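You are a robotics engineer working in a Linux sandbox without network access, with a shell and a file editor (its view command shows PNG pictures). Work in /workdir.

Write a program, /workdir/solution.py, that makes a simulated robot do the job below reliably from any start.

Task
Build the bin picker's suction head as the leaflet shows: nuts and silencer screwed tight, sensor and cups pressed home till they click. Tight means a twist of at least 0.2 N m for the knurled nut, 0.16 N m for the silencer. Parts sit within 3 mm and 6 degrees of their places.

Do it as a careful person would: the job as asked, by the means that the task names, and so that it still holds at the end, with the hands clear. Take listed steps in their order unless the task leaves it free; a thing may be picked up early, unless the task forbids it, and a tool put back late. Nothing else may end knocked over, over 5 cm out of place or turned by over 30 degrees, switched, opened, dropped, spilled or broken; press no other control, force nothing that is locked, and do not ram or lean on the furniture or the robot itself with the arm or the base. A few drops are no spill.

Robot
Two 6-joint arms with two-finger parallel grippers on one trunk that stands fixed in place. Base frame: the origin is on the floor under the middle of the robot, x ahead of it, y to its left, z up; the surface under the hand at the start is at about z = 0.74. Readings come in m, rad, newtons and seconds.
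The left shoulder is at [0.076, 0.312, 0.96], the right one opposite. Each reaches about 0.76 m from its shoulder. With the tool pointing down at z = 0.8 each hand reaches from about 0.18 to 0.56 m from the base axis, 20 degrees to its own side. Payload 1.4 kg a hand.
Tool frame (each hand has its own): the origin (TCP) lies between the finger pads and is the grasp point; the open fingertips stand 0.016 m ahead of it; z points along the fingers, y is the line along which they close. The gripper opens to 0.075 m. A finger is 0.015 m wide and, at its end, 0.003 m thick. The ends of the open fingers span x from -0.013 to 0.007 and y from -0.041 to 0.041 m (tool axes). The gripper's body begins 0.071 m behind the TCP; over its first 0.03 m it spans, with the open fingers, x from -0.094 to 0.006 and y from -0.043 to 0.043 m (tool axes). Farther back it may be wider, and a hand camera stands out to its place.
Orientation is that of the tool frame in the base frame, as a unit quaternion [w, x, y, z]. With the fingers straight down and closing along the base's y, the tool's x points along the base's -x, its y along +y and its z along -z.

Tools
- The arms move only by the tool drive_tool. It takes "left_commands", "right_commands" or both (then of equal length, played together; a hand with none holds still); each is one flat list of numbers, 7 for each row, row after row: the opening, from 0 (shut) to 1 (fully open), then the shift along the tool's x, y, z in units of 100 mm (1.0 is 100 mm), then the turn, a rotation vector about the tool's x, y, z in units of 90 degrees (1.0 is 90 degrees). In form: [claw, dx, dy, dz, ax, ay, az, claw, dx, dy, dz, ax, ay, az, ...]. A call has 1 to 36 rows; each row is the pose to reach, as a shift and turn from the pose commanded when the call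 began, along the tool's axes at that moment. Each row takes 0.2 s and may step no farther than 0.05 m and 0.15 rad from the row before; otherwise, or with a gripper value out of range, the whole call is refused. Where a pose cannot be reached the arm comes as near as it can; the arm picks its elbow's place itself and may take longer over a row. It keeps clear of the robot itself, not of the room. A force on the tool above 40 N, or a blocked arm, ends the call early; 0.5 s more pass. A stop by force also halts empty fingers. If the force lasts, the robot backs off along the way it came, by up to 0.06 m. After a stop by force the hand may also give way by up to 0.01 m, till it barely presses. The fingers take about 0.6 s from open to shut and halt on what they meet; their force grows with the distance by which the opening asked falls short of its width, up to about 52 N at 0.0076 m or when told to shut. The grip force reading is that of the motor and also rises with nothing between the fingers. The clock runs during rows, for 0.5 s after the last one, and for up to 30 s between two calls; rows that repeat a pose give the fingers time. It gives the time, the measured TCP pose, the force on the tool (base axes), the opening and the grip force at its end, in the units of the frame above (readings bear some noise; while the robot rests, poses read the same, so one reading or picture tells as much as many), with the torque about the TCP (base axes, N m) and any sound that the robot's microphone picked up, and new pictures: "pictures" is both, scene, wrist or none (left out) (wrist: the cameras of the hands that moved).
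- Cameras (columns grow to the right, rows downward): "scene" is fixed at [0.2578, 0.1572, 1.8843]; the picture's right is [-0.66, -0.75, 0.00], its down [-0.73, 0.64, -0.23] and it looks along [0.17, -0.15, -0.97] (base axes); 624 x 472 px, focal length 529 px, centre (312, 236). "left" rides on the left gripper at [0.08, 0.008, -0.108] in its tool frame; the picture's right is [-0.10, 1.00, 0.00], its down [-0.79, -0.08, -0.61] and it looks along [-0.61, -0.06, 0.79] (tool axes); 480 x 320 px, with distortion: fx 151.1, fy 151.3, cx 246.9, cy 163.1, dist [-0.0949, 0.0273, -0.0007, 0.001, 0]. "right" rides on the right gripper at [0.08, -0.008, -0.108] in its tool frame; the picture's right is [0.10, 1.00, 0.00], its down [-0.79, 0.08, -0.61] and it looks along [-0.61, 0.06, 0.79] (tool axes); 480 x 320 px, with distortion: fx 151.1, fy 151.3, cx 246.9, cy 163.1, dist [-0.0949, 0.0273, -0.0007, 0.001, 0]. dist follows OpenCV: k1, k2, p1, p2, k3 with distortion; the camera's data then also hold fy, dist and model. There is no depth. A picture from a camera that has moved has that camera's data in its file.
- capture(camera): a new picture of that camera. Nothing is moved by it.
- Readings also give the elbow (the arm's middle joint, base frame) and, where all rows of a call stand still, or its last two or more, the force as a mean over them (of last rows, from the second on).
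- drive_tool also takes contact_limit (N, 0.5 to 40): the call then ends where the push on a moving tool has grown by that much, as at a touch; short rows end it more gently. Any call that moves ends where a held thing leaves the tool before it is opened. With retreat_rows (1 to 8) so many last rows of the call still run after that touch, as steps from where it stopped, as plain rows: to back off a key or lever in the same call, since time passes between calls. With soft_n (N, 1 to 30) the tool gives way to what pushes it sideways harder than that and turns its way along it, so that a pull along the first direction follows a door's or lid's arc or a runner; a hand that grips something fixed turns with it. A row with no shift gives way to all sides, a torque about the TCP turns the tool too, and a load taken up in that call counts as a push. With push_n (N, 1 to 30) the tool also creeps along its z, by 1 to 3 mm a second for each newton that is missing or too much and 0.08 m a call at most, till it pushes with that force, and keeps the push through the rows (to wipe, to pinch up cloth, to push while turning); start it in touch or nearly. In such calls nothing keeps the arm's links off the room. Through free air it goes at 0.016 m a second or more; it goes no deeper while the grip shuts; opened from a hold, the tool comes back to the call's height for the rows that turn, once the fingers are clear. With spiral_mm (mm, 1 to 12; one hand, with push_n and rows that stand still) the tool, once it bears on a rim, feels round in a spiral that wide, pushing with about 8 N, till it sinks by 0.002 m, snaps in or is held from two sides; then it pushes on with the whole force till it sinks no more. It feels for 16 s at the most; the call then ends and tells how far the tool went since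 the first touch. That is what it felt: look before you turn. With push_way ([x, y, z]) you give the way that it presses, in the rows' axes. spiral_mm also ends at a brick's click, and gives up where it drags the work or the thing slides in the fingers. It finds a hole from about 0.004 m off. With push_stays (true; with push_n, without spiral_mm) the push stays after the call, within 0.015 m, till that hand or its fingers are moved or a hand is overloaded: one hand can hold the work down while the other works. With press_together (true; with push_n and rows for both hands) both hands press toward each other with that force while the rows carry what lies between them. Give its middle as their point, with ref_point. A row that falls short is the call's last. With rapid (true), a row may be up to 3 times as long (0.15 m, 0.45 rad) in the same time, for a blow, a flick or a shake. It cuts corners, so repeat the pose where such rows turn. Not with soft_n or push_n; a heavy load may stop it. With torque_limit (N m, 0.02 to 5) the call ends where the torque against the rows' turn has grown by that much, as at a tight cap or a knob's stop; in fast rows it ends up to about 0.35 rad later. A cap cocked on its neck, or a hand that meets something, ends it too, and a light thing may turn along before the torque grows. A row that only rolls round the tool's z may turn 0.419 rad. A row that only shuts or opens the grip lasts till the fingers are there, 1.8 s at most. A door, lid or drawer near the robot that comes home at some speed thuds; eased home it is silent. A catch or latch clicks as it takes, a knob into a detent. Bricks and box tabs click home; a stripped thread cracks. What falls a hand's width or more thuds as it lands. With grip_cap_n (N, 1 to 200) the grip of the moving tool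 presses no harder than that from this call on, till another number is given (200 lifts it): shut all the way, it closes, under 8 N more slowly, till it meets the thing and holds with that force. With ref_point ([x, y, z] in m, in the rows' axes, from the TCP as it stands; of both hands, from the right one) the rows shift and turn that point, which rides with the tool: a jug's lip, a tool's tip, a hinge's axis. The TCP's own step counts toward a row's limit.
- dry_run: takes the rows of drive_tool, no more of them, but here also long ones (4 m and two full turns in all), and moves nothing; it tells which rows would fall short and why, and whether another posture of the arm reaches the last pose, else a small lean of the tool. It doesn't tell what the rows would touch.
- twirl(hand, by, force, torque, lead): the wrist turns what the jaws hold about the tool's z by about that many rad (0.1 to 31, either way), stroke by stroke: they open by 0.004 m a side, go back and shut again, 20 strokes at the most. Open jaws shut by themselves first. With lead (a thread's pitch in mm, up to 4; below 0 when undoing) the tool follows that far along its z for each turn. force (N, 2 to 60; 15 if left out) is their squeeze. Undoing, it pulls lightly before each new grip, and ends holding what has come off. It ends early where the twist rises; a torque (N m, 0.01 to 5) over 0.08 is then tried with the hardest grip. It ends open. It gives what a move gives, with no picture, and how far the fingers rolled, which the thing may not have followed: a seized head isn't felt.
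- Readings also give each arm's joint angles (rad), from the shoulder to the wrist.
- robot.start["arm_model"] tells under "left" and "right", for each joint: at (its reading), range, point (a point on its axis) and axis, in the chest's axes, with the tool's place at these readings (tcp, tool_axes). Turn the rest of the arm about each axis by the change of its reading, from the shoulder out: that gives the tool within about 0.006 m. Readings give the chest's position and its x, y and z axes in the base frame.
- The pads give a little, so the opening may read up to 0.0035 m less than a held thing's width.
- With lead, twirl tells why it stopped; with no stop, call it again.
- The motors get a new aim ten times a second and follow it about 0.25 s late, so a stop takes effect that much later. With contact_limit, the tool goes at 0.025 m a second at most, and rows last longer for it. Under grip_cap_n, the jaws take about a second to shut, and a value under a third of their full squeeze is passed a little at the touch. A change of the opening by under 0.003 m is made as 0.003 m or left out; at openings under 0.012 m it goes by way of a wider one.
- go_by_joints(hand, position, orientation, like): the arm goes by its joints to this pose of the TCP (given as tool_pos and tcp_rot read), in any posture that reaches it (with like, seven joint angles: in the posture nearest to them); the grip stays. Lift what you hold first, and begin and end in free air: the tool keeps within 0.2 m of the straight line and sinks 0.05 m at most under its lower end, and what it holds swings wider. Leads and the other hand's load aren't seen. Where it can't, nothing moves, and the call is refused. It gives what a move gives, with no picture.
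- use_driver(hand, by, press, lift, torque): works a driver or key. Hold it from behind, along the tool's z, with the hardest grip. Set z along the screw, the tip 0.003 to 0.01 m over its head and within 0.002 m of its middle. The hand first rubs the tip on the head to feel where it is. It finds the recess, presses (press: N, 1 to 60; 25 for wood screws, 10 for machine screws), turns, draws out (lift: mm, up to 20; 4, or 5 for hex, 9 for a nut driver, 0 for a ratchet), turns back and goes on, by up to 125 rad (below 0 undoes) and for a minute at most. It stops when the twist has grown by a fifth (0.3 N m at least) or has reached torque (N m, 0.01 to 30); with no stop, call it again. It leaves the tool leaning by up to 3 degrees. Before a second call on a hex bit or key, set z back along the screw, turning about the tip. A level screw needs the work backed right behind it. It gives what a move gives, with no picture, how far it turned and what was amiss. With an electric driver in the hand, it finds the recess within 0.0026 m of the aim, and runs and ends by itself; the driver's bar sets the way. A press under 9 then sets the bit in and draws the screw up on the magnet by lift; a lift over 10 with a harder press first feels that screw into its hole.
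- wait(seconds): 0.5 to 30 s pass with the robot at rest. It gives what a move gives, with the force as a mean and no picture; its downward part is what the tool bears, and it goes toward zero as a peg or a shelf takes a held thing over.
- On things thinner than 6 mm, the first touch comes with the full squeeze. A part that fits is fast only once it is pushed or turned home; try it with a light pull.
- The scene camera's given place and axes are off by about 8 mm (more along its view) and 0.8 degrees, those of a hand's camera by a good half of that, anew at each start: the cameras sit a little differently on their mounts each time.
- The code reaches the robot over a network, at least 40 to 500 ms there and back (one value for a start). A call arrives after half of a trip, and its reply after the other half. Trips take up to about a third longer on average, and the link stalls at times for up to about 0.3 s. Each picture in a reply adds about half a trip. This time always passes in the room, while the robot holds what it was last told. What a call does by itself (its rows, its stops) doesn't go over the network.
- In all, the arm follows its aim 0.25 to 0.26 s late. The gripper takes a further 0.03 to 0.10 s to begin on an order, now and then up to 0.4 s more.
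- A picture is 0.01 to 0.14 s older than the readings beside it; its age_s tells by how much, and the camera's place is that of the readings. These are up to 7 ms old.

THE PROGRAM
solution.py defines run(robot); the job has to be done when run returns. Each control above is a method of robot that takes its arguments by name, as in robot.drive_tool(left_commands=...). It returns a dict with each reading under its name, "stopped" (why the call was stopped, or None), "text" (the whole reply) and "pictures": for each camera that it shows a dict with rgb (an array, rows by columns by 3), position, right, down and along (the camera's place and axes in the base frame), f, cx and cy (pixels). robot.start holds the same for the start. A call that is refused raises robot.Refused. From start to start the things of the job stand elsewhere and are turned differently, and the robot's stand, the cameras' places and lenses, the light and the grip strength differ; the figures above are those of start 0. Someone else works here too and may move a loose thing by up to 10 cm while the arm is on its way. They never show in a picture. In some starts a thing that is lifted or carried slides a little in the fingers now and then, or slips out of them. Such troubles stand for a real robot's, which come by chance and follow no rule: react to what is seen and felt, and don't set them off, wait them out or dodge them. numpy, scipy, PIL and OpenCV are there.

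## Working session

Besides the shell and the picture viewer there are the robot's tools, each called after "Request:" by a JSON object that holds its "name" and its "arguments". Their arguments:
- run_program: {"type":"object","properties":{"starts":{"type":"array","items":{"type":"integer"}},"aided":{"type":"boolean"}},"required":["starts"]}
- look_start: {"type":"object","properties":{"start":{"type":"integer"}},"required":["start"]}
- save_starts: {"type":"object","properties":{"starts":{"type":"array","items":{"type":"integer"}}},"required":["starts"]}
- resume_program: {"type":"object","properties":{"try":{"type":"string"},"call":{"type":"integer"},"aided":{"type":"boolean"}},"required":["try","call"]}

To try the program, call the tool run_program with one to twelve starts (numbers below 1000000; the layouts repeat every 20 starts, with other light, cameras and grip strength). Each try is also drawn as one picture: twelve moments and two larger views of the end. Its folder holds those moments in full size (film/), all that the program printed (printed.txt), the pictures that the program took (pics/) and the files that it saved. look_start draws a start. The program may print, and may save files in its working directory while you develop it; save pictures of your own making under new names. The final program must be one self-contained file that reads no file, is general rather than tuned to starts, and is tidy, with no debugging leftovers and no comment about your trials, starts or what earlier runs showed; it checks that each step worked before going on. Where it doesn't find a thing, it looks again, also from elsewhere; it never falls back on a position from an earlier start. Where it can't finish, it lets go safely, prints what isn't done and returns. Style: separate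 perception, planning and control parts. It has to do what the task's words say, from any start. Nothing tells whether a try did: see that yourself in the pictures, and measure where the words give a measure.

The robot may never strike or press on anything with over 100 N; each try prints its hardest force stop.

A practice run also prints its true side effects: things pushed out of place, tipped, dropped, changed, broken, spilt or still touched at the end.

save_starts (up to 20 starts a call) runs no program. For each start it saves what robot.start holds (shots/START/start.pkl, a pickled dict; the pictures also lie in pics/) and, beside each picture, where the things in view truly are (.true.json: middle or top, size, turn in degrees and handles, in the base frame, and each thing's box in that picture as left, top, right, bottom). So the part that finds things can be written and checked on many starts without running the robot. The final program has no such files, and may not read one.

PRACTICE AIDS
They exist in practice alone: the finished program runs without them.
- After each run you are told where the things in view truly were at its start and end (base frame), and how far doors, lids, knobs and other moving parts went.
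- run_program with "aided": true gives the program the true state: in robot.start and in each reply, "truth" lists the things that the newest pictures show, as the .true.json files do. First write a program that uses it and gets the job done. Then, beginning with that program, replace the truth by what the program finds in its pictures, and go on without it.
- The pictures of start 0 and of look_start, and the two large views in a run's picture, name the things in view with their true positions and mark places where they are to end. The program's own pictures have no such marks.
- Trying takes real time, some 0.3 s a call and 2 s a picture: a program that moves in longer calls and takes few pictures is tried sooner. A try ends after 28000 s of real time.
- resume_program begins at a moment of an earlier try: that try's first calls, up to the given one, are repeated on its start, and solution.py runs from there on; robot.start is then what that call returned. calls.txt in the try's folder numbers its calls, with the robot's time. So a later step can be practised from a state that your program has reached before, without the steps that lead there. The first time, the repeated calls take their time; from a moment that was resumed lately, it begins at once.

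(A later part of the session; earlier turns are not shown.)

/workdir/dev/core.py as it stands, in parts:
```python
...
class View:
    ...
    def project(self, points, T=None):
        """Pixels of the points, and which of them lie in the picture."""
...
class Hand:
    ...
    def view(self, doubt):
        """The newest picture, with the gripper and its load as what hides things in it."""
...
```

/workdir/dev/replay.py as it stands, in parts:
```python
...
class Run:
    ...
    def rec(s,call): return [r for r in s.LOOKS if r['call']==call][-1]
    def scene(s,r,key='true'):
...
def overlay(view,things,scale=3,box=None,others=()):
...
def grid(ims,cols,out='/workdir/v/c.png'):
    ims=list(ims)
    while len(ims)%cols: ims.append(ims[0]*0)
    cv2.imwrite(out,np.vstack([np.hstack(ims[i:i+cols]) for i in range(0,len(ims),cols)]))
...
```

Request:
{"name": "run_program", "arguments": {"starts": [154,155,156,157,158,159,160,161,162,163,164,165], "aided": true}}

```text
start 154: the program ran to its end; ended at 1184 s after 391 calls; force stops 0; side effects: none; picture: runs/048_start154/film.png
truly, at the start (base frame, m): filter cartridge middle [0.476, -0.18, 0.757], turned -90.0 degrees; filter cartridge middle [0.476, -0.264, 0.757], turned -90.0 degrees; filter cartridge middle [0.476, -0.306, 0.757], turned -90.0 degrees; filter cartridge middle [0.476, -0.39, 0.757], turned -90.0 degrees; ejector nozzle middle [0.476, -0.222, 0.764], turned -90.0 degrees; gasket middle [0.581, -0.305, 0.756], turned -90.0 degrees; cup plate middle [0.581, 0.405, 0.769], turned -90.0 degrees; knurled nut middle [0.482, 0.136, 0.748], turned -57.0 degrees; knurled nut middle [0.464, 0.083, 0.748], turned -113.0 degrees; silencer middle [0.503, -0.117, 0.758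], turned -115.0 degrees; proximity sensor middle [0.476, -0.348, 0.766], turned -90.0 degrees; large suction cup middle [0.476, 0.478, 0.763], turned -90.0 degrees; small suction cup middle [0.476, 0.416, 0.763], turned -90.0 degrees; small suction cup middle [0.476, 0.292, 0.763], turned -90.0 degrees; large suction cup middle [0.476, 0.354, 0.763], turned -90.0 degrees
truly, at the end (base frame, m): gasket middle [0.565, 0.049, 0.806], turned -90.0 degrees; cup plate middle [0.565, 0.05, 0.823], turned -90.0 degrees; knurled nut middle [0.566, 0.154, 0.832], turned -83.0 degrees; knurled nut middle [0.566, -0.054, 0.832], turned -154.0 degrees; silencer middle [0.566, 0.21, 0.822], turned -82.0 degrees; proximity sensor middle [0.566, -0.11, 0.81], turned -63.0 degrees; large suction cup middle [0.565, 0.11, 0.845], turned -154.0 degrees; small suction cup middle [0.565, 0.07, 0.845], turned -141.0 degrees; small suction cup middle [0.565, 0.03, 0.845], turned -117.0 degrees; large suction cup middle [0.565, -0.01, 0.845], turned -150.0 degrees
[164] Trying again, as the right arm was stopped: stopped in row 7 (right hand): the held thing left the tool; the commanded pose is now the measured one.
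[391] The suction head is built.

start 155: the program ran to its end; ended at 1177 s after 381 calls; force stops 0; side effects: none; picture: runs/048_start155/film.png
truly, at the start (base frame, m): filter cartridge middle [0.476, -0.18, 0.757], turned -90.0 degrees; filter cartridge middle [0.476, -0.264, 0.757], turned -90.0 degrees; filter cartridge middle [0.476, -0.306, 0.757], turned -90.0 degrees; filter cartridge middle [0.476, -0.39, 0.757], turned -90.0 degrees; ejector nozzle middle [0.476, -0.222, 0.764], turned -90.0 degrees; gasket middle [0.581, -0.305, 0.756], turned -90.0 degrees; cup plate middle [0.581, 0.405, 0.769], turned -90.0 degrees; knurled nut middle [0.501, 0.071, 0.748], turned -74.0 degrees; knurled nut middle [0.447, 0.198, 0.748], turned -97.0 degrees; silencer middle [0.409, 0.03, 0.758], turned -78.0 degrees; proximity sensor middle [0.476, -0.348, 0.766], turned -90.0 degrees; large suction cup middle [0.476, 0.478, 0.763], turned -90.0 degrees; small suction cup middle [0.476, 0.416, 0.763], turned -90.0 degrees; small suction cup middle [0.476, 0.292, 0.763], turned -90.0 degrees; large suction cup middle [0.476, 0.354, 0.763], turned -90.0 degrees
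truly, at the end (base frame, m): gasket middle [0.566, 0.05, 0.806], turned -90.0 degrees; cup plate middle [0.565, 0.05, 0.823], turned -90.0 degrees; knurled nut middle [0.566, -0.054, 0.832], turned -85.0 degrees; knurled nut middle [0.566, 0.154, 0.832], turned -121.0 degrees; silencer middle [0.566, 0.21, 0.822], turned -51.0 degrees; proximity sensor middle [0.566, -0.11, 0.81], turned -63.0 degrees; large suction cup middle [0.565, 0.11, 0.845], turned -154.0 degrees; small suction cup middle [0.565, 0.07, 0.845], turned -140.0 degrees; small suction cup middle [0.566, 0.03, 0.845], turned -117.0 degrees; large suction cup middle [0.566, -0.01, 0.845], turned -149.0 degrees
[381] The suction head is built.

start 156: the program ran to its end; ended at 1336 s after 420 calls; force stops 0; side effects: none; picture: runs/048_start156/film.png
truly, at the start (base frame, m): filter cartridge middle [0.526, -0.23, 0.757], turned -90.0 degrees; filter cartridge middle [0.526, -0.314, 0.757], turned -90.0 degrees; filter cartridge middle [0.526, -0.356, 0.757], turned -90.0 degrees; filter cartridge middle [0.526, -0.44, 0.757], turned -90.0 degrees; ejector nozzle middle [0.526, -0.272, 0.764], turned -90.0 degrees; gasket middle [0.631, -0.355, 0.756], turned -90.0 degrees; cup plate middle [0.631, 0.355, 0.769], turned -90.0 degrees; knurled nut middle [0.477, 0.108, 0.748], turned -96.0 degrees; knurled nut middle [0.497, 0.057, 0.748], turned -103.0 degrees; silencer middle [0.57, -0.175, 0.758], turned -108.0 degrees; proximity sensor middle [0.526, -0.398, 0.766], turned -90.0 degrees; large suction cup middle [0.526, 0.428, 0.763], turned -90.0 degrees; small suction cup middle [0.526, 0.366, 0.763], turned -90.0 degrees; small suction cup middle [0.526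, 0.242, 0.763], turned -90.0 degrees; large suction cup middle [0.526, 0.304, 0.763], turned -90.0 degrees
truly, at the end (base frame, m): gasket middle [0.616, -0.001, 0.806], turned -90.0 degrees; cup plate middle [0.616, -0.001, 0.823], turned -90.0 degrees; knurled nut middle [0.616, 0.104, 0.832], turned -117.0 degrees; knurled nut middle [0.616, -0.104, 0.832], turned -150.0 degrees; silencer middle [0.616, 0.16, 0.822], turned -53.0 degrees; proximity sensor middle [0.616, -0.16, 0.81], turned -64.0 degrees; large suction cup middle [0.616, 0.059, 0.845], turned -150.0 degrees; small suction cup middle [0.616, 0.019, 0.845], turned -135.0 degrees; small suction cup middle [0.616, -0.021, 0.845], turned -114.0 degrees; large suction cup middle [0.616, -0.061, 0.845], turned -144.0 degrees
[420] The suction head is built.

start 157: the program ran to its end; ended at 1103 s after 360 calls; force stops 0; side effects: none; picture: runs/048_start157/film.png
truly, at the start (base frame, m): filter cartridge middle [0.476, -0.18, 0.757], turned -90.0 degrees; filter cartridge middle [0.476, -0.264, 0.757], turned -90.0 degrees; filter cartridge middle [0.476, -0.306, 0.757], turned -90.0 degrees; filter cartridge middle [0.477, -0.391, 0.757], turned -88.0 degrees; ejector nozzle middle [0.476, -0.222, 0.764], turned -90.0 degrees; gasket middle [0.581, -0.305, 0.756], turned -90.0 degrees; cup plate middle [0.581, 0.405, 0.769], turned -90.0 degrees; knurled nut middle [0.424, 0.041, 0.748], turned -118.0 degrees; knurled nut middle [0.394, 0.109, 0.748], turned -112.0 degrees; silencer middle [0.51, -0.122, 0.758], turned -65.0 degrees; proximity sensor middle [0.476, -0.348, 0.766], turned -90.0 degrees; large suction cup middle [0.476, 0.478, 0.763],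 turned -90.0 degrees; small suction cup middle [0.476, 0.416, 0.763], turned -90.0 degrees; small suction cup middle [0.476, 0.292, 0.763], turned -90.0 degrees; large suction cup middle [0.476, 0.354, 0.763], turned -90.0 degrees
truly, at the end (base frame, m): gasket middle [0.566, 0.05, 0.806], turned -90.0 degrees; cup plate middle [0.565, 0.05, 0.823], turned -90.0 degrees; knurled nut middle [0.566, -0.054, 0.832], turned -158.0 degrees; knurled nut middle [0.566, 0.154, 0.832], turned -120.0 degrees; silencer middle [0.566, 0.21, 0.822], turned -42.0 degrees; proximity sensor middle [0.566, -0.11, 0.81], turned -63.0 degrees; large suction cup middle [0.565, 0.11, 0.845], turned -154.0 degrees; small suction cup middle [0.565, 0.07, 0.845], turned -141.0 degrees; small suction cup middle [0.565, 0.03, 0.845], turned -117.0 degrees; large suction cup middle [0.565, -0.01, 0.845], turned -148.0 degrees
[360] The suction head is built.

start 158: the program ran to its end; ended at 1158 s after 366 calls; force stops 0; side effects: none; picture: runs/048_start158/film.png
truly, at the start (base frame, m): filter cartridge middle [0.476, -0.18, 0.757], turned -90.0 degrees; filter cartridge middle [0.476, -0.264, 0.757], turned -90.0 degrees; filter cartridge middle [0.476, -0.306, 0.757], turned -90.0 degrees; filter cartridge middle [0.476, -0.39, 0.757], turned -90.0 degrees; ejector nozzle middle [0.476, -0.222, 0.764], turned -90.0 degrees; gasket middle [0.581, -0.305, 0.756], turned -90.0 degrees; cup plate middle [0.581, 0.405, 0.769], turned -90.0 degrees; knurled nut middle [0.483, 0.067, 0.748], turned -110.0 degrees; knurled nut middle [0.428, 0.202, 0.748], turned -63.0 degrees; silencer middle [0.422, -0.085, 0.758], turned -72.0 degrees; proximity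 sensor middle [0.476, -0.348, 0.766], turned -90.0 degrees; large suction cup middle [0.476, 0.478, 0.763], turned -90.0 degrees; small suction cup middle [0.476, 0.416, 0.763], turned -90.0 degrees; small suction cup middle [0.476, 0.292, 0.763], turned -90.0 degrees; large suction cup middle [0.476, 0.354, 0.763], turned -90.0 degrees
truly, at the end (base frame, m): gasket middle [0.565, 0.049, 0.806], turned -90.0 degrees; cup plate middle [0.565, 0.05, 0.823], turned -90.0 degrees; knurled nut middle [0.566, -0.054, 0.832], turned -154.0 degrees; knurled nut middle [0.566, 0.154, 0.832], turned -89.0 degrees; silencer middle [0.566, 0.21, 0.822], turned -36.0 degrees; proximity sensor middle [0.566, -0.11, 0.81], turned -63.0 degrees; large suction cup middle [0.565, 0.11, 0.845], turned -155.0 degrees; small suction cup middle [0.565, 0.07, 0.845], turned -141.0 degrees; small suction cup middle [0.565, 0.03, 0.845], turned -117.0 degrees; large suction cup middle [0.565, -0.01, 0.845], turned -149.0 degrees
[366] The suction head is built.

start 159: the program ran to its end; ended at 1259 s after 443 calls; force stops 0; side effects: none; picture: runs/048_start159/film.png
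truly, at the start (base frame, m): filter cartridge middle [0.476, -0.18, 0.757], turned -90.0 degrees; filter cartridge middle [0.476, -0.264, 0.757], turned -90.0 degrees; filter cartridge middle [0.476, -0.306, 0.757], turned -90.0 degrees; filter cartridge middle [0.476, -0.39, 0.757], turned -90.0 degrees; ejector nozzle middle [0.476, -0.222, 0.764], turned -90.0 degrees; gasket middle [0.585, -0.306, 0.756], turned -92.0 degrees; cup plate middle [0.581, 0.405, 0.769], turned -90.0 degrees; knurled nut middle [0.46, 0.082, 0.748], turned -99.0 degrees; knurled nut middle [0.387, 0.125, 0.748], turned -98.0 degrees; silencer middle [0.441, -0.091, 0.758], turned -114.0 degrees; proximity sensor middle [0.476, -0.348, 0.766], turned -90.0 degrees; large suction cup middle [0.476, 0.478, 0.763], turned -90.0 degrees; small suction cup middle [0.476, 0.416, 0.763], turned -90.0 degrees; small suction cup middle [0.476, 0.292, 0.763], turned -90.0 degrees; large suction cup middle [0.476, 0.354, 0.763], turned -90.0 degrees
truly, at the end (base frame, m): gasket middle [0.565, 0.049, 0.806], turned -90.0 degrees; cup plate middle [0.566, 0.049, 0.823], turned -90.0 degrees; knurled nut middle [0.566, -0.054, 0.832], turned -141.0 degrees; knurled nut middle [0.566, 0.154, 0.832], turned -109.0 degrees; silencer middle [0.566, 0.21, 0.822], turned -79.0 degrees; proximity sensor middle [0.566, -0.11, 0.81], turned -62.0 degrees; large suction cup middle [0.566, 0.109, 0.845], turned -154.0 degrees; small suction cup middle [0.566, 0.069, 0.845], turned -140.0 degrees; small suction cup middle [0.566, 0.029, 0.845], turned -117.0 degrees; large suction cup middle [0.566, -0.011, 0.845], turned -150.0 degrees
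[443] The suction head is built.

start 160: the program ran to its end; ended at 638 s after 190 calls; force stops 0; side effects: none; picture: runs/048_start160/film.png
truly, at the start (base frame, m): filter cartridge middle [0.476, -0.18, 0.757], turned -90.0 degrees; filter cartridge middle [0.476, -0.264, 0.757], turned -90.0 degrees; filter cartridge middle [0.476, -0.306, 0.757], turned -90.0 degrees; filter cartridge middle [0.476, -0.39, 0.757], turned -90.0 degrees; ejector nozzle middle [0.476, -0.222, 0.764], turned -90.0 degrees; gasket middle [0.581, -0.305, 0.756], turned -90.0 degrees; cup plate middle [0.581, 0.405, 0.769], turned -90.0 degrees; knurled nut middle [0.474, 0.149, 0.748], turned -90.0 degrees; knurled nut middle [0.425, 0.202, 0.748], turned -63.0 degrees; silencer middle [0.431, -0.02, 0.758], turned -59.0 degrees; proximity sensor middle [0.476, -0.348, 0.766], turned -90.0 degrees; large suction cup middle [0.476, 0.478, 0.763], turned -90.0 degrees; small suction cup middle [0.476, 0.416, 0.763], turned -90.0 degrees; small suction cup middle [0.476, 0.292, 0.763], turned -90.0 degrees; large suction cup middle [0.476, 0.354, 0.763], turned -90.0 degrees
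truly, at the end (base frame, m): ejector nozzle middle [0.566, 0.21, 0.808], turned -48.0 degrees; gasket middle [0.565, 0.049, 0.806], turned -90.0 degrees; cup plate middle [0.565, 0.051, 0.823], turned -90.0 degrees; knurled nut middle [0.461, 0.161, 0.754], turned -140.0 degrees; knurled nut middle [0.566, 0.154, 0.832], turned -91.0 degrees; silencer middle [0.431, -0.02, 0.758], turned -59.0 degrees; proximity sensor middle [0.476, -0.348, 0.766], turned -90.0 degrees; large suction cup middle [0.476, 0.478, 0.763], turned -90.0 degrees; small suction cup middle [0.476, 0.416, 0.763], turned -90.0 degrees; small suction cup middle [0.476, 0.292, 0.763], turned -90.0 degrees; large suction cup middle [0.476, 0.354, 0.763], turned -90.0 degrees
[177] Trying again, as the right arm was stopped: stopped in row 7 (right hand): the held thing left the tool; the commanded pose is now the measured one.
[180] Trying again, as the nut is not where it was.
[189] Trying again, as the nut is out of reach.
[189] Trying again, as the nut is out of reach.
[189] Trying again, as the nut is out of reach.
[189] Trying again, as the nut is out of reach.
[189] Trying again, as the nut is out of reach.
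[189] Trying again, as the nut is out of reach.
[189] Trying again, as the nut is out of reach.
[189] Stopped, as the nut is out of reach.
[190] Not done: nut at -104 mm along the manifold, silencer at 160 mm along the manifold, sensor at -160 mm along the manifold, small cup at -20 mm along the manifold, small cup at 20 mm along the manifold, large cup at -60 mm along the manifold, large cup at 60 mm along the manifold

start 161: the program ran to its end; ended at 1262 s after 373 calls; force stops 0; side effects: none; picture: runs/048_start161/film.png
truly, at the start (base frame, m): filter cartridge middle [0.476, -0.18, 0.757], turned -90.0 degrees; filter cartridge middle [0.476, -0.264, 0.757], turned -90.0 degrees; filter cartridge middle [0.476, -0.306, 0.757], turned -90.0 degrees; filter cartridge middle [0.476, -0.39, 0.757], turned -90.0 degrees; ejector nozzle middle [0.476, -0.222, 0.764], turned -90.0 degrees; gasket middle [0.581, -0.305, 0.756], turned -90.0 degrees; cup plate middle [0.581, 0.405, 0.769], turned -90.0 degrees; knurled nut middle [0.405, 0.077, 0.748], turned -57.0 degrees; knurled nut middle [0.473, 0.224, 0.748], turned -53.0 degrees; silencer middle [0.372, -0.047, 0.758], turned -90.0 degrees; proximity sensor middle [0.476, -0.348, 0.766], turned -90.0 degrees; large suction cup middle [0.476, 0.478, 0.763], turned -90.0 degrees; small suction cup middle [0.476, 0.416, 0.763], turned -90.0 degrees; small suction cup middle [0.476, 0.292, 0.763], turned -90.0 degrees; large suction cup middle [0.476, 0.354, 0.763], turned -90.0 degrees
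truly, at the end (base frame, m): gasket middle [0.565, 0.049, 0.806], turned -90.0 degrees; cup plate middle [0.566, 0.049, 0.823], turned -90.0 degrees; knurled nut middle [0.566, -0.054, 0.832], turned -101.0 degrees; knurled nut middle [0.566, 0.154, 0.832], turned -90.0 degrees; silencer middle [0.566, 0.21, 0.822], turned -52.0 degrees; proximity sensor middle [0.566, -0.11, 0.81], turned -62.0 degrees; large suction cup middle [0.565, 0.109, 0.845], turned -153.0 degrees; small suction cup middle [0.566, 0.069, 0.845], turned -140.0 degrees; small suction cup middle [0.566, 0.029, 0.845], turned -117.0 degrees; large suction cup middle [0.566, -0.011, 0.845], turned -149.0 degrees
[373] The suction head is built.

start 162: the program ran to its end; ended at 1213 s after 389 calls; force stops 0; side effects: none; picture: runs/048_start162/film.png
truly, at the start (base frame, m): filter cartridge middle [0.476, -0.18, 0.757], turned -90.0 degrees; filter cartridge middle [0.476, -0.264, 0.757], turned -90.0 degrees; filter cartridge middle [0.476, -0.306, 0.757], turned -90.0 degrees; filter cartridge middle [0.476, -0.39, 0.757], turned -90.0 degrees; ejector nozzle middle [0.476, -0.222, 0.764], turned -90.0 degrees; gasket middle [0.581, -0.305, 0.756], turned -90.0 degrees; cup plate middle [0.581, 0.405, 0.769], turned -90.0 degrees; knurled nut middle [0.438, 0.041, 0.748], turned -125.0 degrees; knurled nut middle [0.501, 0.127, 0.748], turned -125.0 degrees; silencer middle [0.492, -0.056, 0.758], turned -105.0 degrees; proximity sensor middle [0.476, -0.348, 0.766], turned -90.0 degrees; large suction cup middle [0.476, 0.478, 0.763], turned -90.0 degrees; small suction cup middle [0.476, 0.416, 0.763], turned -90.0 degrees; small suction cup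 middle [0.476, 0.292, 0.763], turned -90.0 degrees; large suction cup middle [0.476, 0.354, 0.763], turned -90.0 degrees
truly, at the end (base frame, m): gasket middle [0.567, 0.049, 0.806], turned -90.0 degrees; cup plate middle [0.566, 0.049, 0.823], turned -90.0 degrees; knurled nut middle [0.566, -0.054, 0.832], turned -165.0 degrees; knurled nut middle [0.566, 0.154, 0.832], turned -153.0 degrees; silencer middle [0.566, 0.21, 0.822], turned -76.0 degrees; proximity sensor middle [0.566, -0.11, 0.81], turned -62.0 degrees; large suction cup middle [0.566, 0.109, 0.845], turned -154.0 degrees; small suction cup middle [0.566, 0.069, 0.845], turned -140.0 degrees; small suction cup middle [0.566, 0.029, 0.845], turned -116.0 degrees; large suction cup middle [0.566, -0.011, 0.845], turned -149.0 degrees
[389] The suction head is built.

start 163: the program ran to its end; ended at 1228 s after 411 calls; force stops 0; side effects: none; picture: runs/048_start163/film.png
truly, at the start (base frame, m): filter cartridge middle [0.476, -0.18, 0.757], turned -90.0 degrees; filter cartridge middle [0.476, -0.264, 0.757], turned -90.0 degrees; filter cartridge middle [0.476, -0.306, 0.757], turned -90.0 degrees; filter cartridge middle [0.476, -0.39, 0.757], turned -90.0 degrees; ejector nozzle middle [0.476, -0.222, 0.764], turned -90.0 degrees; gasket middle [0.581, -0.305, 0.756], turned -90.0 degrees; cup plate middle [0.581, 0.405, 0.769], turned -90.0 degrees; knurled nut middle [0.497, 0.025, 0.748], turned -95.0 degrees; knurled nut middle [0.429, 0.217, 0.748], turned -124.0 degrees; silencer middle [0.499, -0.111, 0.758], turned -87.0 degrees; proximity sensor middle [0.476, -0.348, 0.766], turned -90.0 degrees; large suction cup middle [0.476, 0.478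, 0.763], turned -90.0 degrees; small suction cup middle [0.476, 0.416, 0.763], turned -90.0 degrees; small suction cup middle [0.476, 0.292, 0.763], turned -90.0 degrees; large suction cup middle [0.476, 0.354, 0.763], turned -90.0 degrees
truly, at the end (base frame, m): gasket middle [0.565, 0.05, 0.806], turned -90.0 degrees; cup plate middle [0.567, 0.049, 0.823], turned -90.0 degrees; knurled nut middle [0.566, -0.054, 0.832], turned -111.0 degrees; knurled nut middle [0.566, 0.154, 0.832], turned -149.0 degrees; silencer middle [0.566, 0.21, 0.822], turned -54.0 degrees; proximity sensor middle [0.566, -0.11, 0.81], turned -63.0 degrees; large suction cup middle [0.567, 0.109, 0.845], turned -154.0 degrees; small suction cup middle [0.567, 0.069, 0.845], turned -140.0 degrees; small suction cup middle [0.567, 0.029, 0.845], turned -117.0 degrees; large suction cup middle [0.567, -0.011, 0.845], turned -151.0 degrees
[411] The suction head is built.

start 164: the program ran to its end; ended at 1192 s after 387 calls; force stops 0; side effects: none; picture: runs/048_start164/film.png
truly, at the start (base frame, m): filter cartridge middle [0.476, -0.18, 0.757], turned -90.0 degrees; filter cartridge middle [0.476, -0.264, 0.757], turned -90.0 degrees; filter cartridge middle [0.476, -0.306, 0.757], turned -90.0 degrees; filter cartridge middle [0.476, -0.391, 0.757], turned -93.0 degrees; ejector nozzle middle [0.476, -0.222, 0.764], turned -90.0 degrees; gasket middle [0.581, -0.305, 0.756], turned -90.0 degrees; cup plate middle [0.581, 0.405, 0.769], turned -90.0 degrees; knurled nut middle [0.457, 0.079, 0.748], turned -65.0 degrees; knurled nut middle [0.43, 0.186, 0.748], turned -112.0 degrees; silencer middle [0.503, -0.053, 0.758], turned -94.0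 degrees; proximity sensor middle [0.476, -0.348, 0.766], turned -90.0 degrees; large suction cup middle [0.476, 0.478, 0.763], turned -90.0 degrees; small suction cup middle [0.476, 0.416, 0.763], turned -90.0 degrees; small suction cup middle [0.476, 0.292, 0.763], turned -90.0 degrees; large suction cup middle [0.476, 0.354, 0.763], turned -90.0 degrees
truly, at the end (base frame, m): gasket middle [0.566, 0.049, 0.806], turned -90.0 degrees; cup plate middle [0.566, 0.05, 0.823], turned -90.0 degrees; knurled nut middle [0.566, -0.054, 0.832], turned -107.0 degrees; knurled nut middle [0.566, 0.154, 0.832], turned -135.0 degrees; silencer middle [0.566, 0.21, 0.822], turned -76.0 degrees; proximity sensor middle [0.566, -0.11, 0.81], turned -63.0 degrees; large suction cup middle [0.566, 0.11, 0.845], turned -154.0 degrees; small suction cup middle [0.566, 0.07, 0.845], turned -140.0 degrees; small suction cup middle [0.566, 0.03, 0.845], turned -117.0 degrees; large suction cup middle [0.566, -0.01, 0.845], turned -149.0 degrees
[387] The suction head is built.

start 165: the program ran to its end; ended at 1374 s after 406 calls; force stops 0; side effects: none; picture: runs/048_start165/film.png
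truly, at the start (base frame, m): filter cartridge middle [0.476, -0.18, 0.757], turned -90.0 degrees; filter cartridge middle [0.476, -0.264, 0.757], turned -90.0 degrees; filter cartridge middle [0.476, -0.306, 0.757], turned -90.0 degrees; filter cartridge middle [0.476, -0.39, 0.757], turned -90.0 degrees; ejector nozzle middle [0.476, -0.222, 0.764], turned -90.0 degrees; gasket middle [0.581, -0.305, 0.756], turned -90.0 degrees; cup plate middle [0.581, 0.405, 0.769], turned -90.0 degrees; knurled nut middle [0.416, 0.11, 0.748], turned -90.0 degrees; knurled nut middle [0.608, 0.207, 0.748], turned -110.0 degrees; silencer middle [0.61, -0.136, 0.758], turned -76.0 degrees; proximity sensor middle [0.476, -0.348, 0.766], turned -90.0 degrees; large suction cup middle [0.476, 0.478, 0.763], turned -90.0 degrees; small suction cup middle [0.476, 0.416, 0.763], turned -90.0 degrees; small suction cup middle [0.476, 0.292, 0.763], turned -90.0 degrees; large suction cup middle [0.476, 0.354, 0.763], turned -90.0 degrees
truly, at the end (base frame, m): gasket middle [0.566, 0.05, 0.806], turned -90.0 degrees; cup plate middle [0.565, 0.051, 0.823], turned -90.0 degrees; knurled nut middle [0.566, -0.054, 0.832], turned -137.0 degrees; knurled nut middle [0.566, 0.154, 0.832], turned -177.0 degrees; silencer middle [0.566, 0.21, 0.822], turned 11.0 degrees; proximity sensor middle [0.566, -0.11, 0.81], turned -59.0 degrees; large suction cup middle [0.565, 0.111, 0.845], turned -154.0 degrees; small suction cup middle [0.565, 0.071, 0.845], turned -138.0 degrees; small suction cup middle [0.565, 0.031, 0.845], turned -117.0 degrees; large suction cup middle [0.565, -0.009, 0.845], turned -148.0 degrees
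[78] Trying again, as the left arm was stopped: stopped in row 11 (left hand): the held thing left the tool; the commanded pose is now the measured one.
[356] Trying again, as the right arm was stopped: stopped in row 5 (right hand): the held thing left the tool; the commanded pose is now the measured one.
[406] The suction head is built.
```

```bash
cd /workdir; awk '/fit \(.nut., -104/{f=1} f{print}' runs/048_start160/dev.txt | cut -c1-230 | head -70; grep -h -B1 -A3 "STOP" runs/048_start165/dev.txt runs/048_start154/dev.txt | cut -c1-200
```

```text
######## fit ('nut', -104) call 172 t=538 cpu=37 real=803
---- pick nut [476.8 149.5 740.0] r c=4.7 ln=39 h=47>[76, -24]
[173] l move w=35.5 F=[0.2 -0.9 0.0] Mz=0.00 off=[1.8 1.0 -0.0] [0.3 -0.6 0.3]
[174] r move q=0.97 sur=[-1.3 0.7 -0.6] nut:0.93 w=40.6 F=[-1.3 -0.8 -0.4] Mz=-0.03 off=[-1.2 0.1 -2.9] [-0.9 0.9 0.1] TRUE=[474 149 748] 0/-90 e-t=[-0.6 -0.8 -0.6]
[175] r settle q=0.94 sur=[0.3 0.1 -0.5] nut:0.65 w=40.6 F=[0.1 0.4 1.2] Mz=-0.03 off=[0.3 0.4 -1.3] [-0.2 0.1 -0.1] TRUE=[474 149 748] 0/-90 e-t=[-0.9 -0.7 -0.9]
[176] r pick q=0.91 sur=[-0.2 -0.2 -0.2] nut:0.63 w=25.6 F=[1.6 2.1 0.6] Mz=-0.01 TRUE=[475 149 748] 0/-89 e-t=[-1.9 -0.8 -1.0]
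[177] r move w=0.0 F=[-1.9 -2.5 -1.1] Mz=0.00 off=[-86.7 202.6 -42.6] [0.2 -0.4 21.0] STOP stopped in row 7 (right hand): the held thing left the tool; the commanded pose is now the measured one
      TEXT ['stopped in row 7 (right hand): the held thing left the tool; the commanded pose is now the measured one']
!!!! [177] Trying again, as the right arm was stopped: stopped in row 7 (right hand): the held thing left the tool; the commanded pose is now the measured one.
######## recover (None,) call 177 t=556 cpu=38 real=820
[178] r move w=0.0 F=[-1.0 -0.2 -0.5] Mz=-0.03 off=[0.1 -0.3 8.4] [-0.1 0.1 -0.3]
[179] l move q=0.97 sur=[0.3 -2.3 0.2]  w=74.6 F=[0.3 -0.7 1.5] Mz=-0.02 off=[1.9 -2.3 -2.8] [0.4 0.0 0.0]
      attitude 0.28 nut mid=[525.8 57.1 758.7] tilt=90 yaw=-69
      attitude 0.34 nut mid=[674.1 402.9 747.6] tilt=0 yaw=0
      attitude 0.71 nut mid=[463.5 162.3 754.0] tilt=88 yaw=-50
      attitude 0.52 nut mid=[705.4 255.7 747.6] tilt=0 yaw=0
      attitude 0.57 nut mid=[517.7 129.8 758.2] tilt=116 yaw=175
      attitude 0.00 nut mid=[619.8 256.3 747.6] tilt=0 yaw=0
######## fit ('nut', -104) call 179 t=565 cpu=41 real=829
######## stand up nut mid=[463.5 162.3 754.0] tilt=88 yaw=-50 call 179 t=565 cpu=41 real=829
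---- pick nut [458.6 168.2 753.7] l c=13.5 ln=12 h=40>
[180] l move q=1.00 sur=[0.8 0.3 -0.9] nut:0.33 w=29.1 F=[-0.4 -0.6 0.6] Mz=-0.02 off=[2.7 1.4 -2.3] [0.2 -0.0 0.5] TRUE=[461 161 754] 90/-140 e-t=[-0.6 0.5 -0.0]
[180] l move q=1.00 sur=[-0.1 0.7 -0.2] nut:0.35 w=29.1 F=[-0.4 -0.6 0.6] Mz=-0.02 off=[2.6 2.1 -2.5] [0.1 -0.1 0.4] TRUE=[461 161 754] 90/-140 e-t=[-0.6 0.5 -0.0]
      attitude 0.48 nut mid=[464.8 161.1 753.7] tilt=90 yaw=132
!!!! [180] Trying again, as the nut is not where it was.
######## recover (array([458.6, 168.2, 753.7]),) call 180 t=573 cpu=42 real=834
[182] l move q=0.98 sur=[0.8 1.2 0.0]  w=74.9 F=[2.0 -1.0 0.2] Mz=0.02 off=[3.1 2.1 -0.8] [0.4 -0.3 0.7]
      attitude 0.54 nut mid=[704.4 258.6 747.6] tilt=0 yaw=0
      attitude 0.35 nut mid=[674.6 396.7 753.8] tilt=89 yaw=87
      attitude 0.00 nut mid=[625.0 251.1 747.6] tilt=0 yaw=0
      attitude 0.53 nut mid=[724.0 180.6 747.6] tilt=0 yaw=0
      attitude 0.18 nut mid=[528.6 56.4 758.7] tilt=90 yaw=127
      attitude 0.26 nut mid=[474.0 159.3 753.7] tilt=90 yaw=91
[183] l move q=0.97 sur=[1.1 -1.0 -0.6]  w=74.9 F=[-2.1 1.0 -0.2] Mz=-0.01 off=[0.8 -0.4 1.1] [0.1 0.0 -0.0]
      attitude 0.36 nut mid=[527.4 51.7 758.7] tilt=90 yaw=-55
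      attitude 0.33 nut mid=[473.1 165.2 753.9] tilt=88 yaw=68
      attitude 0.29 nut mid=[667.8 399.6 753.8] tilt=91 yaw=-171
      attitude 0.40 nut mid=[719.0 256.4 747.7] tilt=180 yaw=-79
      attitude 0.55 nut mid=[518.1 126.0 759.1] tilt=114 yaw=176
[184] l move q=0.90 sur=[0.4 1.1 -0.3]  w=74.9 F=[2.0 0.0 0.0] Mz=-0.02 off=[-0.0 1.2 -2.5] [-0.2 -0.0 -0.3]
      attitude 0.19 nut mid=[526.5 47.6 758.7] tilt=90 yaw=-33
      attitude 0.38 nut mid=[674.0 396.7 747.6] tilt=0 yaw=0
      attitude 0.06 nut mid=[620.6 272.8 753.7] tilt=90 yaw=-115
      attitude 0.37 nut mid=[469.2 162.7 747.6] tilt=0 yaw=0
      attitude 0.46 nut mid=[707.2 222.6 747.6] tilt=0 yaw=0
      attitude 0.44 nut mid=[696.5 252.2 753.7] tilt=90 yaw=84
      attitude 0.57 nut mid=[516.6 122.9 759.0] tilt=117 yaw=-179
[185] l move q=0.88 sur=[0.5 -0.1 0.2]  w=74.9 F=[1.4 0.0 0.0] Mz=0.00 off=[2.0 0.6 0.1] [0.3 -0.4 0.6]
      attitude 0.28 nut mid=[708.3 262.3 747.6] tilt=0 yaw=0
      attitude 0.50 nut mid=[457.1 157.2 753.7] tilt=90 yaw=-120
[186] l move q=0.90 sur=[0.1 -0.2 -0.6]  w=74.9 F=[4.6 -1.7 1.2] Mz=0.00 off=[0.2 0.6 1.3] [0.1 -0.3 -0.0]
      attitude 0.45 nut mid=[523.0 130.4 759.1] tilt=95 yaw=177
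      attitude 0.32 nut mid=[522.6 103.9 759.1] tilt=94 yaw=179
      attitude 0.47 nut mid=[521.2 -9.2 759.1] tilt=93 yaw=174
      attitude 0.32 nut mid=[521.7 25.2 759.1] tilt=93 yaw=175
      attitude 0.35 nut mid=[522.3 78.3 759.1] tilt=93 yaw=176
      attitude 0.42 nut mid=[713.9 266.8 753.8] tilt=90 yaw=-80
      attitude 0.22 nut mid=[675.7 396.3 753.8] tilt=89 yaw=93
[187] l move q=0.92 sur=[1.0 -0.5 -0.5]  w=74.9 F=[0.2 -0.1 1.3] Mz=0.03 off=[1.6 0.1 -0.3] [-0.1 0.1 0.1]
      attitude 0.27 nut mid=[478.1 162.3 753.8] tilt=89 yaw=79
      attitude 0.29 nut mid=[669.0 395.3 753.9] tilt=91 yaw=-92
      attitude 0.37 nut mid=[524.4 54.0 758.7] tilt=90 yaw=-72
      attitude 0.53 nut mid=[515.0 127.8 758.8] tilt=77 yaw=-4
      attitude 0.12 nut mid=[458.8 189.5 753.7] tilt=90 yaw=-115
[188] l move q=0.96 sur=[0.9 -0.1 1.0]  w=74.9 F=[3.1 1.0 1.0] Mz=0.05 off=[0.5 1.4 2.0] [0.1 -0.1 0.0]
      attitude 0.00 nut mid=[545.1 51.5 752.6] tilt=0 yaw=0
      attitude 0.39 nut mid=[673.5 395.6 753.8] tilt=89 yaw=92
      attitude 0.31 nut mid=[473.5 149.5 747.6] tilt=0 yaw=0
      attitude 0.44 nut mid=[707.2 260.8 747.6] tilt=0 yaw=0
      attitude 0.49 nut mid=[719.7 127.6 747.6] tilt=0 yaw=0
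[77] l pick q=1.00 sur=[-0.1 -0.9 0.2] plate:0.74 w=48.0 F=[-1.5 -0.7 0.7] Mz=0.04 TRUE=[581 404 769] 0/-90 e-t=[-0.2 -0.3 0.1]
[78] l move w=0.0 F=[-2.9 0.0 -0.7] Mz=-0.07 off=[22.1 345.2 22.4] [0.3 -3.8 -0.1] STOP stopped in row 11 (left hand): the held thing left the tool; the commanded pose is now the measured one
      TEXT ['stopped in row 11 (left hand): the held thing left the tool; the commanded pose is now the measured one']
!!!! [78] Trying again, as the left arm was stopped: stopped in row 11 (left hand): the held thing left the tool; the commanded pose is now the measured one.
######## recover (None,) call 78 t=294 cpu=39 real=434
--
[355] r pick q=0.97 sur=[-0.1 -0.2 -0.1] sensor:0.77 w=16.8 F=[0.3 0.3 0.3] Mz=0.00 TRUE=[ 476 -348  766] 1/-90 e-t=[-1.1 0.3 0.3]
[356] r move w=0.0 F=[-0.1 0.2 -1.6] Mz=-0.03 off=[-85.8 -237.0 -48.1] [0.0 -0.5 -27.0] STOP stopped in row 5 (right hand): the held thing left the tool; the commanded pose is now the measured one
      TEXT ['stopped in row 5 (right hand): the held thing left the tool; the commanded pose is now the measured one']
!!!! [356] Trying again, as the right arm was stopped: stopped in row 5 (right hand): the held thing left the tool; the commanded pose is now the measured one.
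######## recover (None,) call 356 t=1193 cpu=56 real=1485
--
[163] r pick q=0.92 sur=[0.3 -0.4 -0.1] nut:0.76 w=26.1 F=[-1.1 -0.6 -0.1] Mz=-0.02 TRUE=[464  83 748] 0/-113 e-t=[-0.5 -0.1 -0.6]
[164] r move w=0.0 F=[0.0 -0.1 -0.6] Mz=-0.01 off=[-100.7 135.5 -15.0] [0.6 -0.2 17.4] STOP stopped in row 7 (right hand): the held thing left the tool; the commanded pose is now the measured one
      TEXT ['stopped in row 7 (right hand): the held thing left the tool; the commanded pose is now the measured one']
!!!! [164] Trying again, as the right arm was stopped: stopped in row 7 (right hand): the held thing left the tool; the commanded pose is now the measured one.
######## recover (None,) call 164 t=515 cpu=41 real=773
```

```bash
cd /workdir; awk '/fit \(.nut., -104/{f=1} f{print}' runs/048_start160/dev.txt | cut -c1-230 | sed -n 71,90p; sed -n 150,180p src/b_models.py; cd dev; cat > u11.py <<'E'
from replay import *
R=Run('048_start160');ims=[]
for n in (179,180,182):
    r=R.rec(n);b,h,l=R.scene(r);v=h.view((0,)*6)
    p=v.project(np.array([[464,161,754.]]))[0][0];u,w=480-p[0],320-p[1];box=(int(u-45),int(w-40),int(u+45),int(w+40))
    ims+=[overlay(v,[],6,box),overlay(v,[t for t in b.things],6,box)]
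grid(ims,2)
E
python3 u11.py
```

```text
      attitude 0.09 nut mid=[604.7 224.1 753.7] tilt=90 yaw=-120
[189] l move q=0.85 sur=[-2.8 0.9 -1.2]  w=74.9 F=[4.1 -1.1 2.5] Mz=0.01 off=[-1.4 0.8 6.6] [-0.3 -0.6 0.4]
      attitude 0.69 nut mid=[601.5 139.5 755.7] tilt=63 yaw=-92
      attitude 0.38 nut mid=[605.1 55.7 758.8] tilt=90 yaw=-1
      attitude 0.30 nut mid=[606.6 38.4 758.8] tilt=90 yaw=163
      attitude 0.31 nut mid=[612.0 80.6 758.7] tilt=90 yaw=-174
      attitude 0.29 nut mid=[612.1 96.9 758.8] tilt=90 yaw=-178
      attitude 0.34 nut mid=[605.4 123.9 758.8] tilt=91 yaw=83
      attitude 0.00 nut mid=[560.8 168.7 747.6] tilt=0 yaw=0
      attitude 0.26 nut mid=[717.6 265.7 753.8] tilt=90 yaw=102
######## fit ('nut', -104) call 189 t=628 cpu=71 real=898
######## stand up nut mid=[601.5 139.5 755.7] tilt=63 yaw=-92 call 189 t=628 cpu=71 real=898
---- pick nut [601.8 146.3 752.2] l c=735.9 ln=48 h=-77>
!!!! [189] Trying again, as the nut is out of reach.
######## recover (None,) call 189 t=628 cpu=71 real=898
######## fit ('nut', -104) call 189 t=628 cpu=71 real=898
######## stand up nut mid=[601.5 139.5 755.7] tilt=63 yaw=-92 call 189 t=628 cpu=71 real=898
---- pick nut [601.8 146.3 752.2] l c=735.9 ln=48 h=-77>
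!!!! [189] Trying again, as the nut is out of reach.
######## recover (None,) call 189 t=628 cpu=71 real=898
    'silencer': [Round(0, 0, 33, 15.7, tint='hole', foot=True), Round(0, 33, 35.5, 15.7, 14.3, tint='hole'),
                 Ring(0, 36, 10.9, 'rim')],
    'large cup': [Round(0, 0, 11, 8.8, tint='green', foot=True, cap=False), Round(0, 13, 33, 16),
                  Round(0, 33, 34, 18, tint='green', n=28)],
    'small cup': [Round(0, 0, 11, 8.8, tint='amber', foot=True, cap=False), Round(0, 13, 33, 12),
                  Round(0, 33, 34, 13.6, tint='amber', n=28)],
}


def fallen_cup(radius, tint):
    return [Round(0, 0, 11, 8.8, tint=tint, foot=True, cap=False), Ring(0, -0.1, 4, 'hole', face=-1, n=10),
            Round(0, 11, 15, 9, radius - 0.5, tint=tint, n=28), Round(0, 15, 33, radius - 2),
            Round(0, 33, 34, radius, tint=tint, n=28)]


# The round things with the edges that show when they lie on their sides or upside down.
FALLEN = {
    'filter': [Round(0, 0, 3.6, 8.6, tint='hole', foot=True, cap=False), Ring(0, 3.6, 8.6, 'bright', wall=-1),
               Round(0, 3.6, 22.3, 8.8, tint='grey', cap=False), Ring(0, 22.3, 8.6, 'bright', wall=1),
               Round(0, 22.3, 26, 8.6, tint='hole')],
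    'nozzle': [Round(0, 0, 40, 6.4, tint='brass', foot=True, n=12), Ring(0, 40.5, 2.8, 'dark', n=10),
               Ring(0, -0.5, 2.8, 'dark', face=-1, n=10), *[Ring(0, 8.6 + 0.9 * way, 6.5, 'dark', wall=way) for way in (-1, 1)]],
    'sensor': [Round(0, 0, 37, 8.6, tint='steel', foot=True, cap=False), Round(0, 37, 44.3, 8.9, tint='yellow'),
               Ring(0, 37, 8.7, 'yellow', wall=-1), Ring(0, 44.4, 5.3, 'yellow', True, n=12)],
    'nut': [Round(0, 4, 15.3, 13.7, tint='grey', foot=True), Ring(0, 16.2, 8.9, 'brass', n=16), Ring(0, 16.1, 4.2, 'dark', n=8),
            Round(0, 0, 4, 9, tint='brass', foot=True, cap=False, n=16), Ring(0, 4, 9, 'brass', wall=1, n=16),
            Ring(0, -0.1, 4.2, 'dark', face=-1, n=8)],
    'silencer': MODELS['silencer'],
    'large cup': fallen_cup(18, 'green'),
    'small cup': fallen_cup(13.6, 'amber'),
}
```

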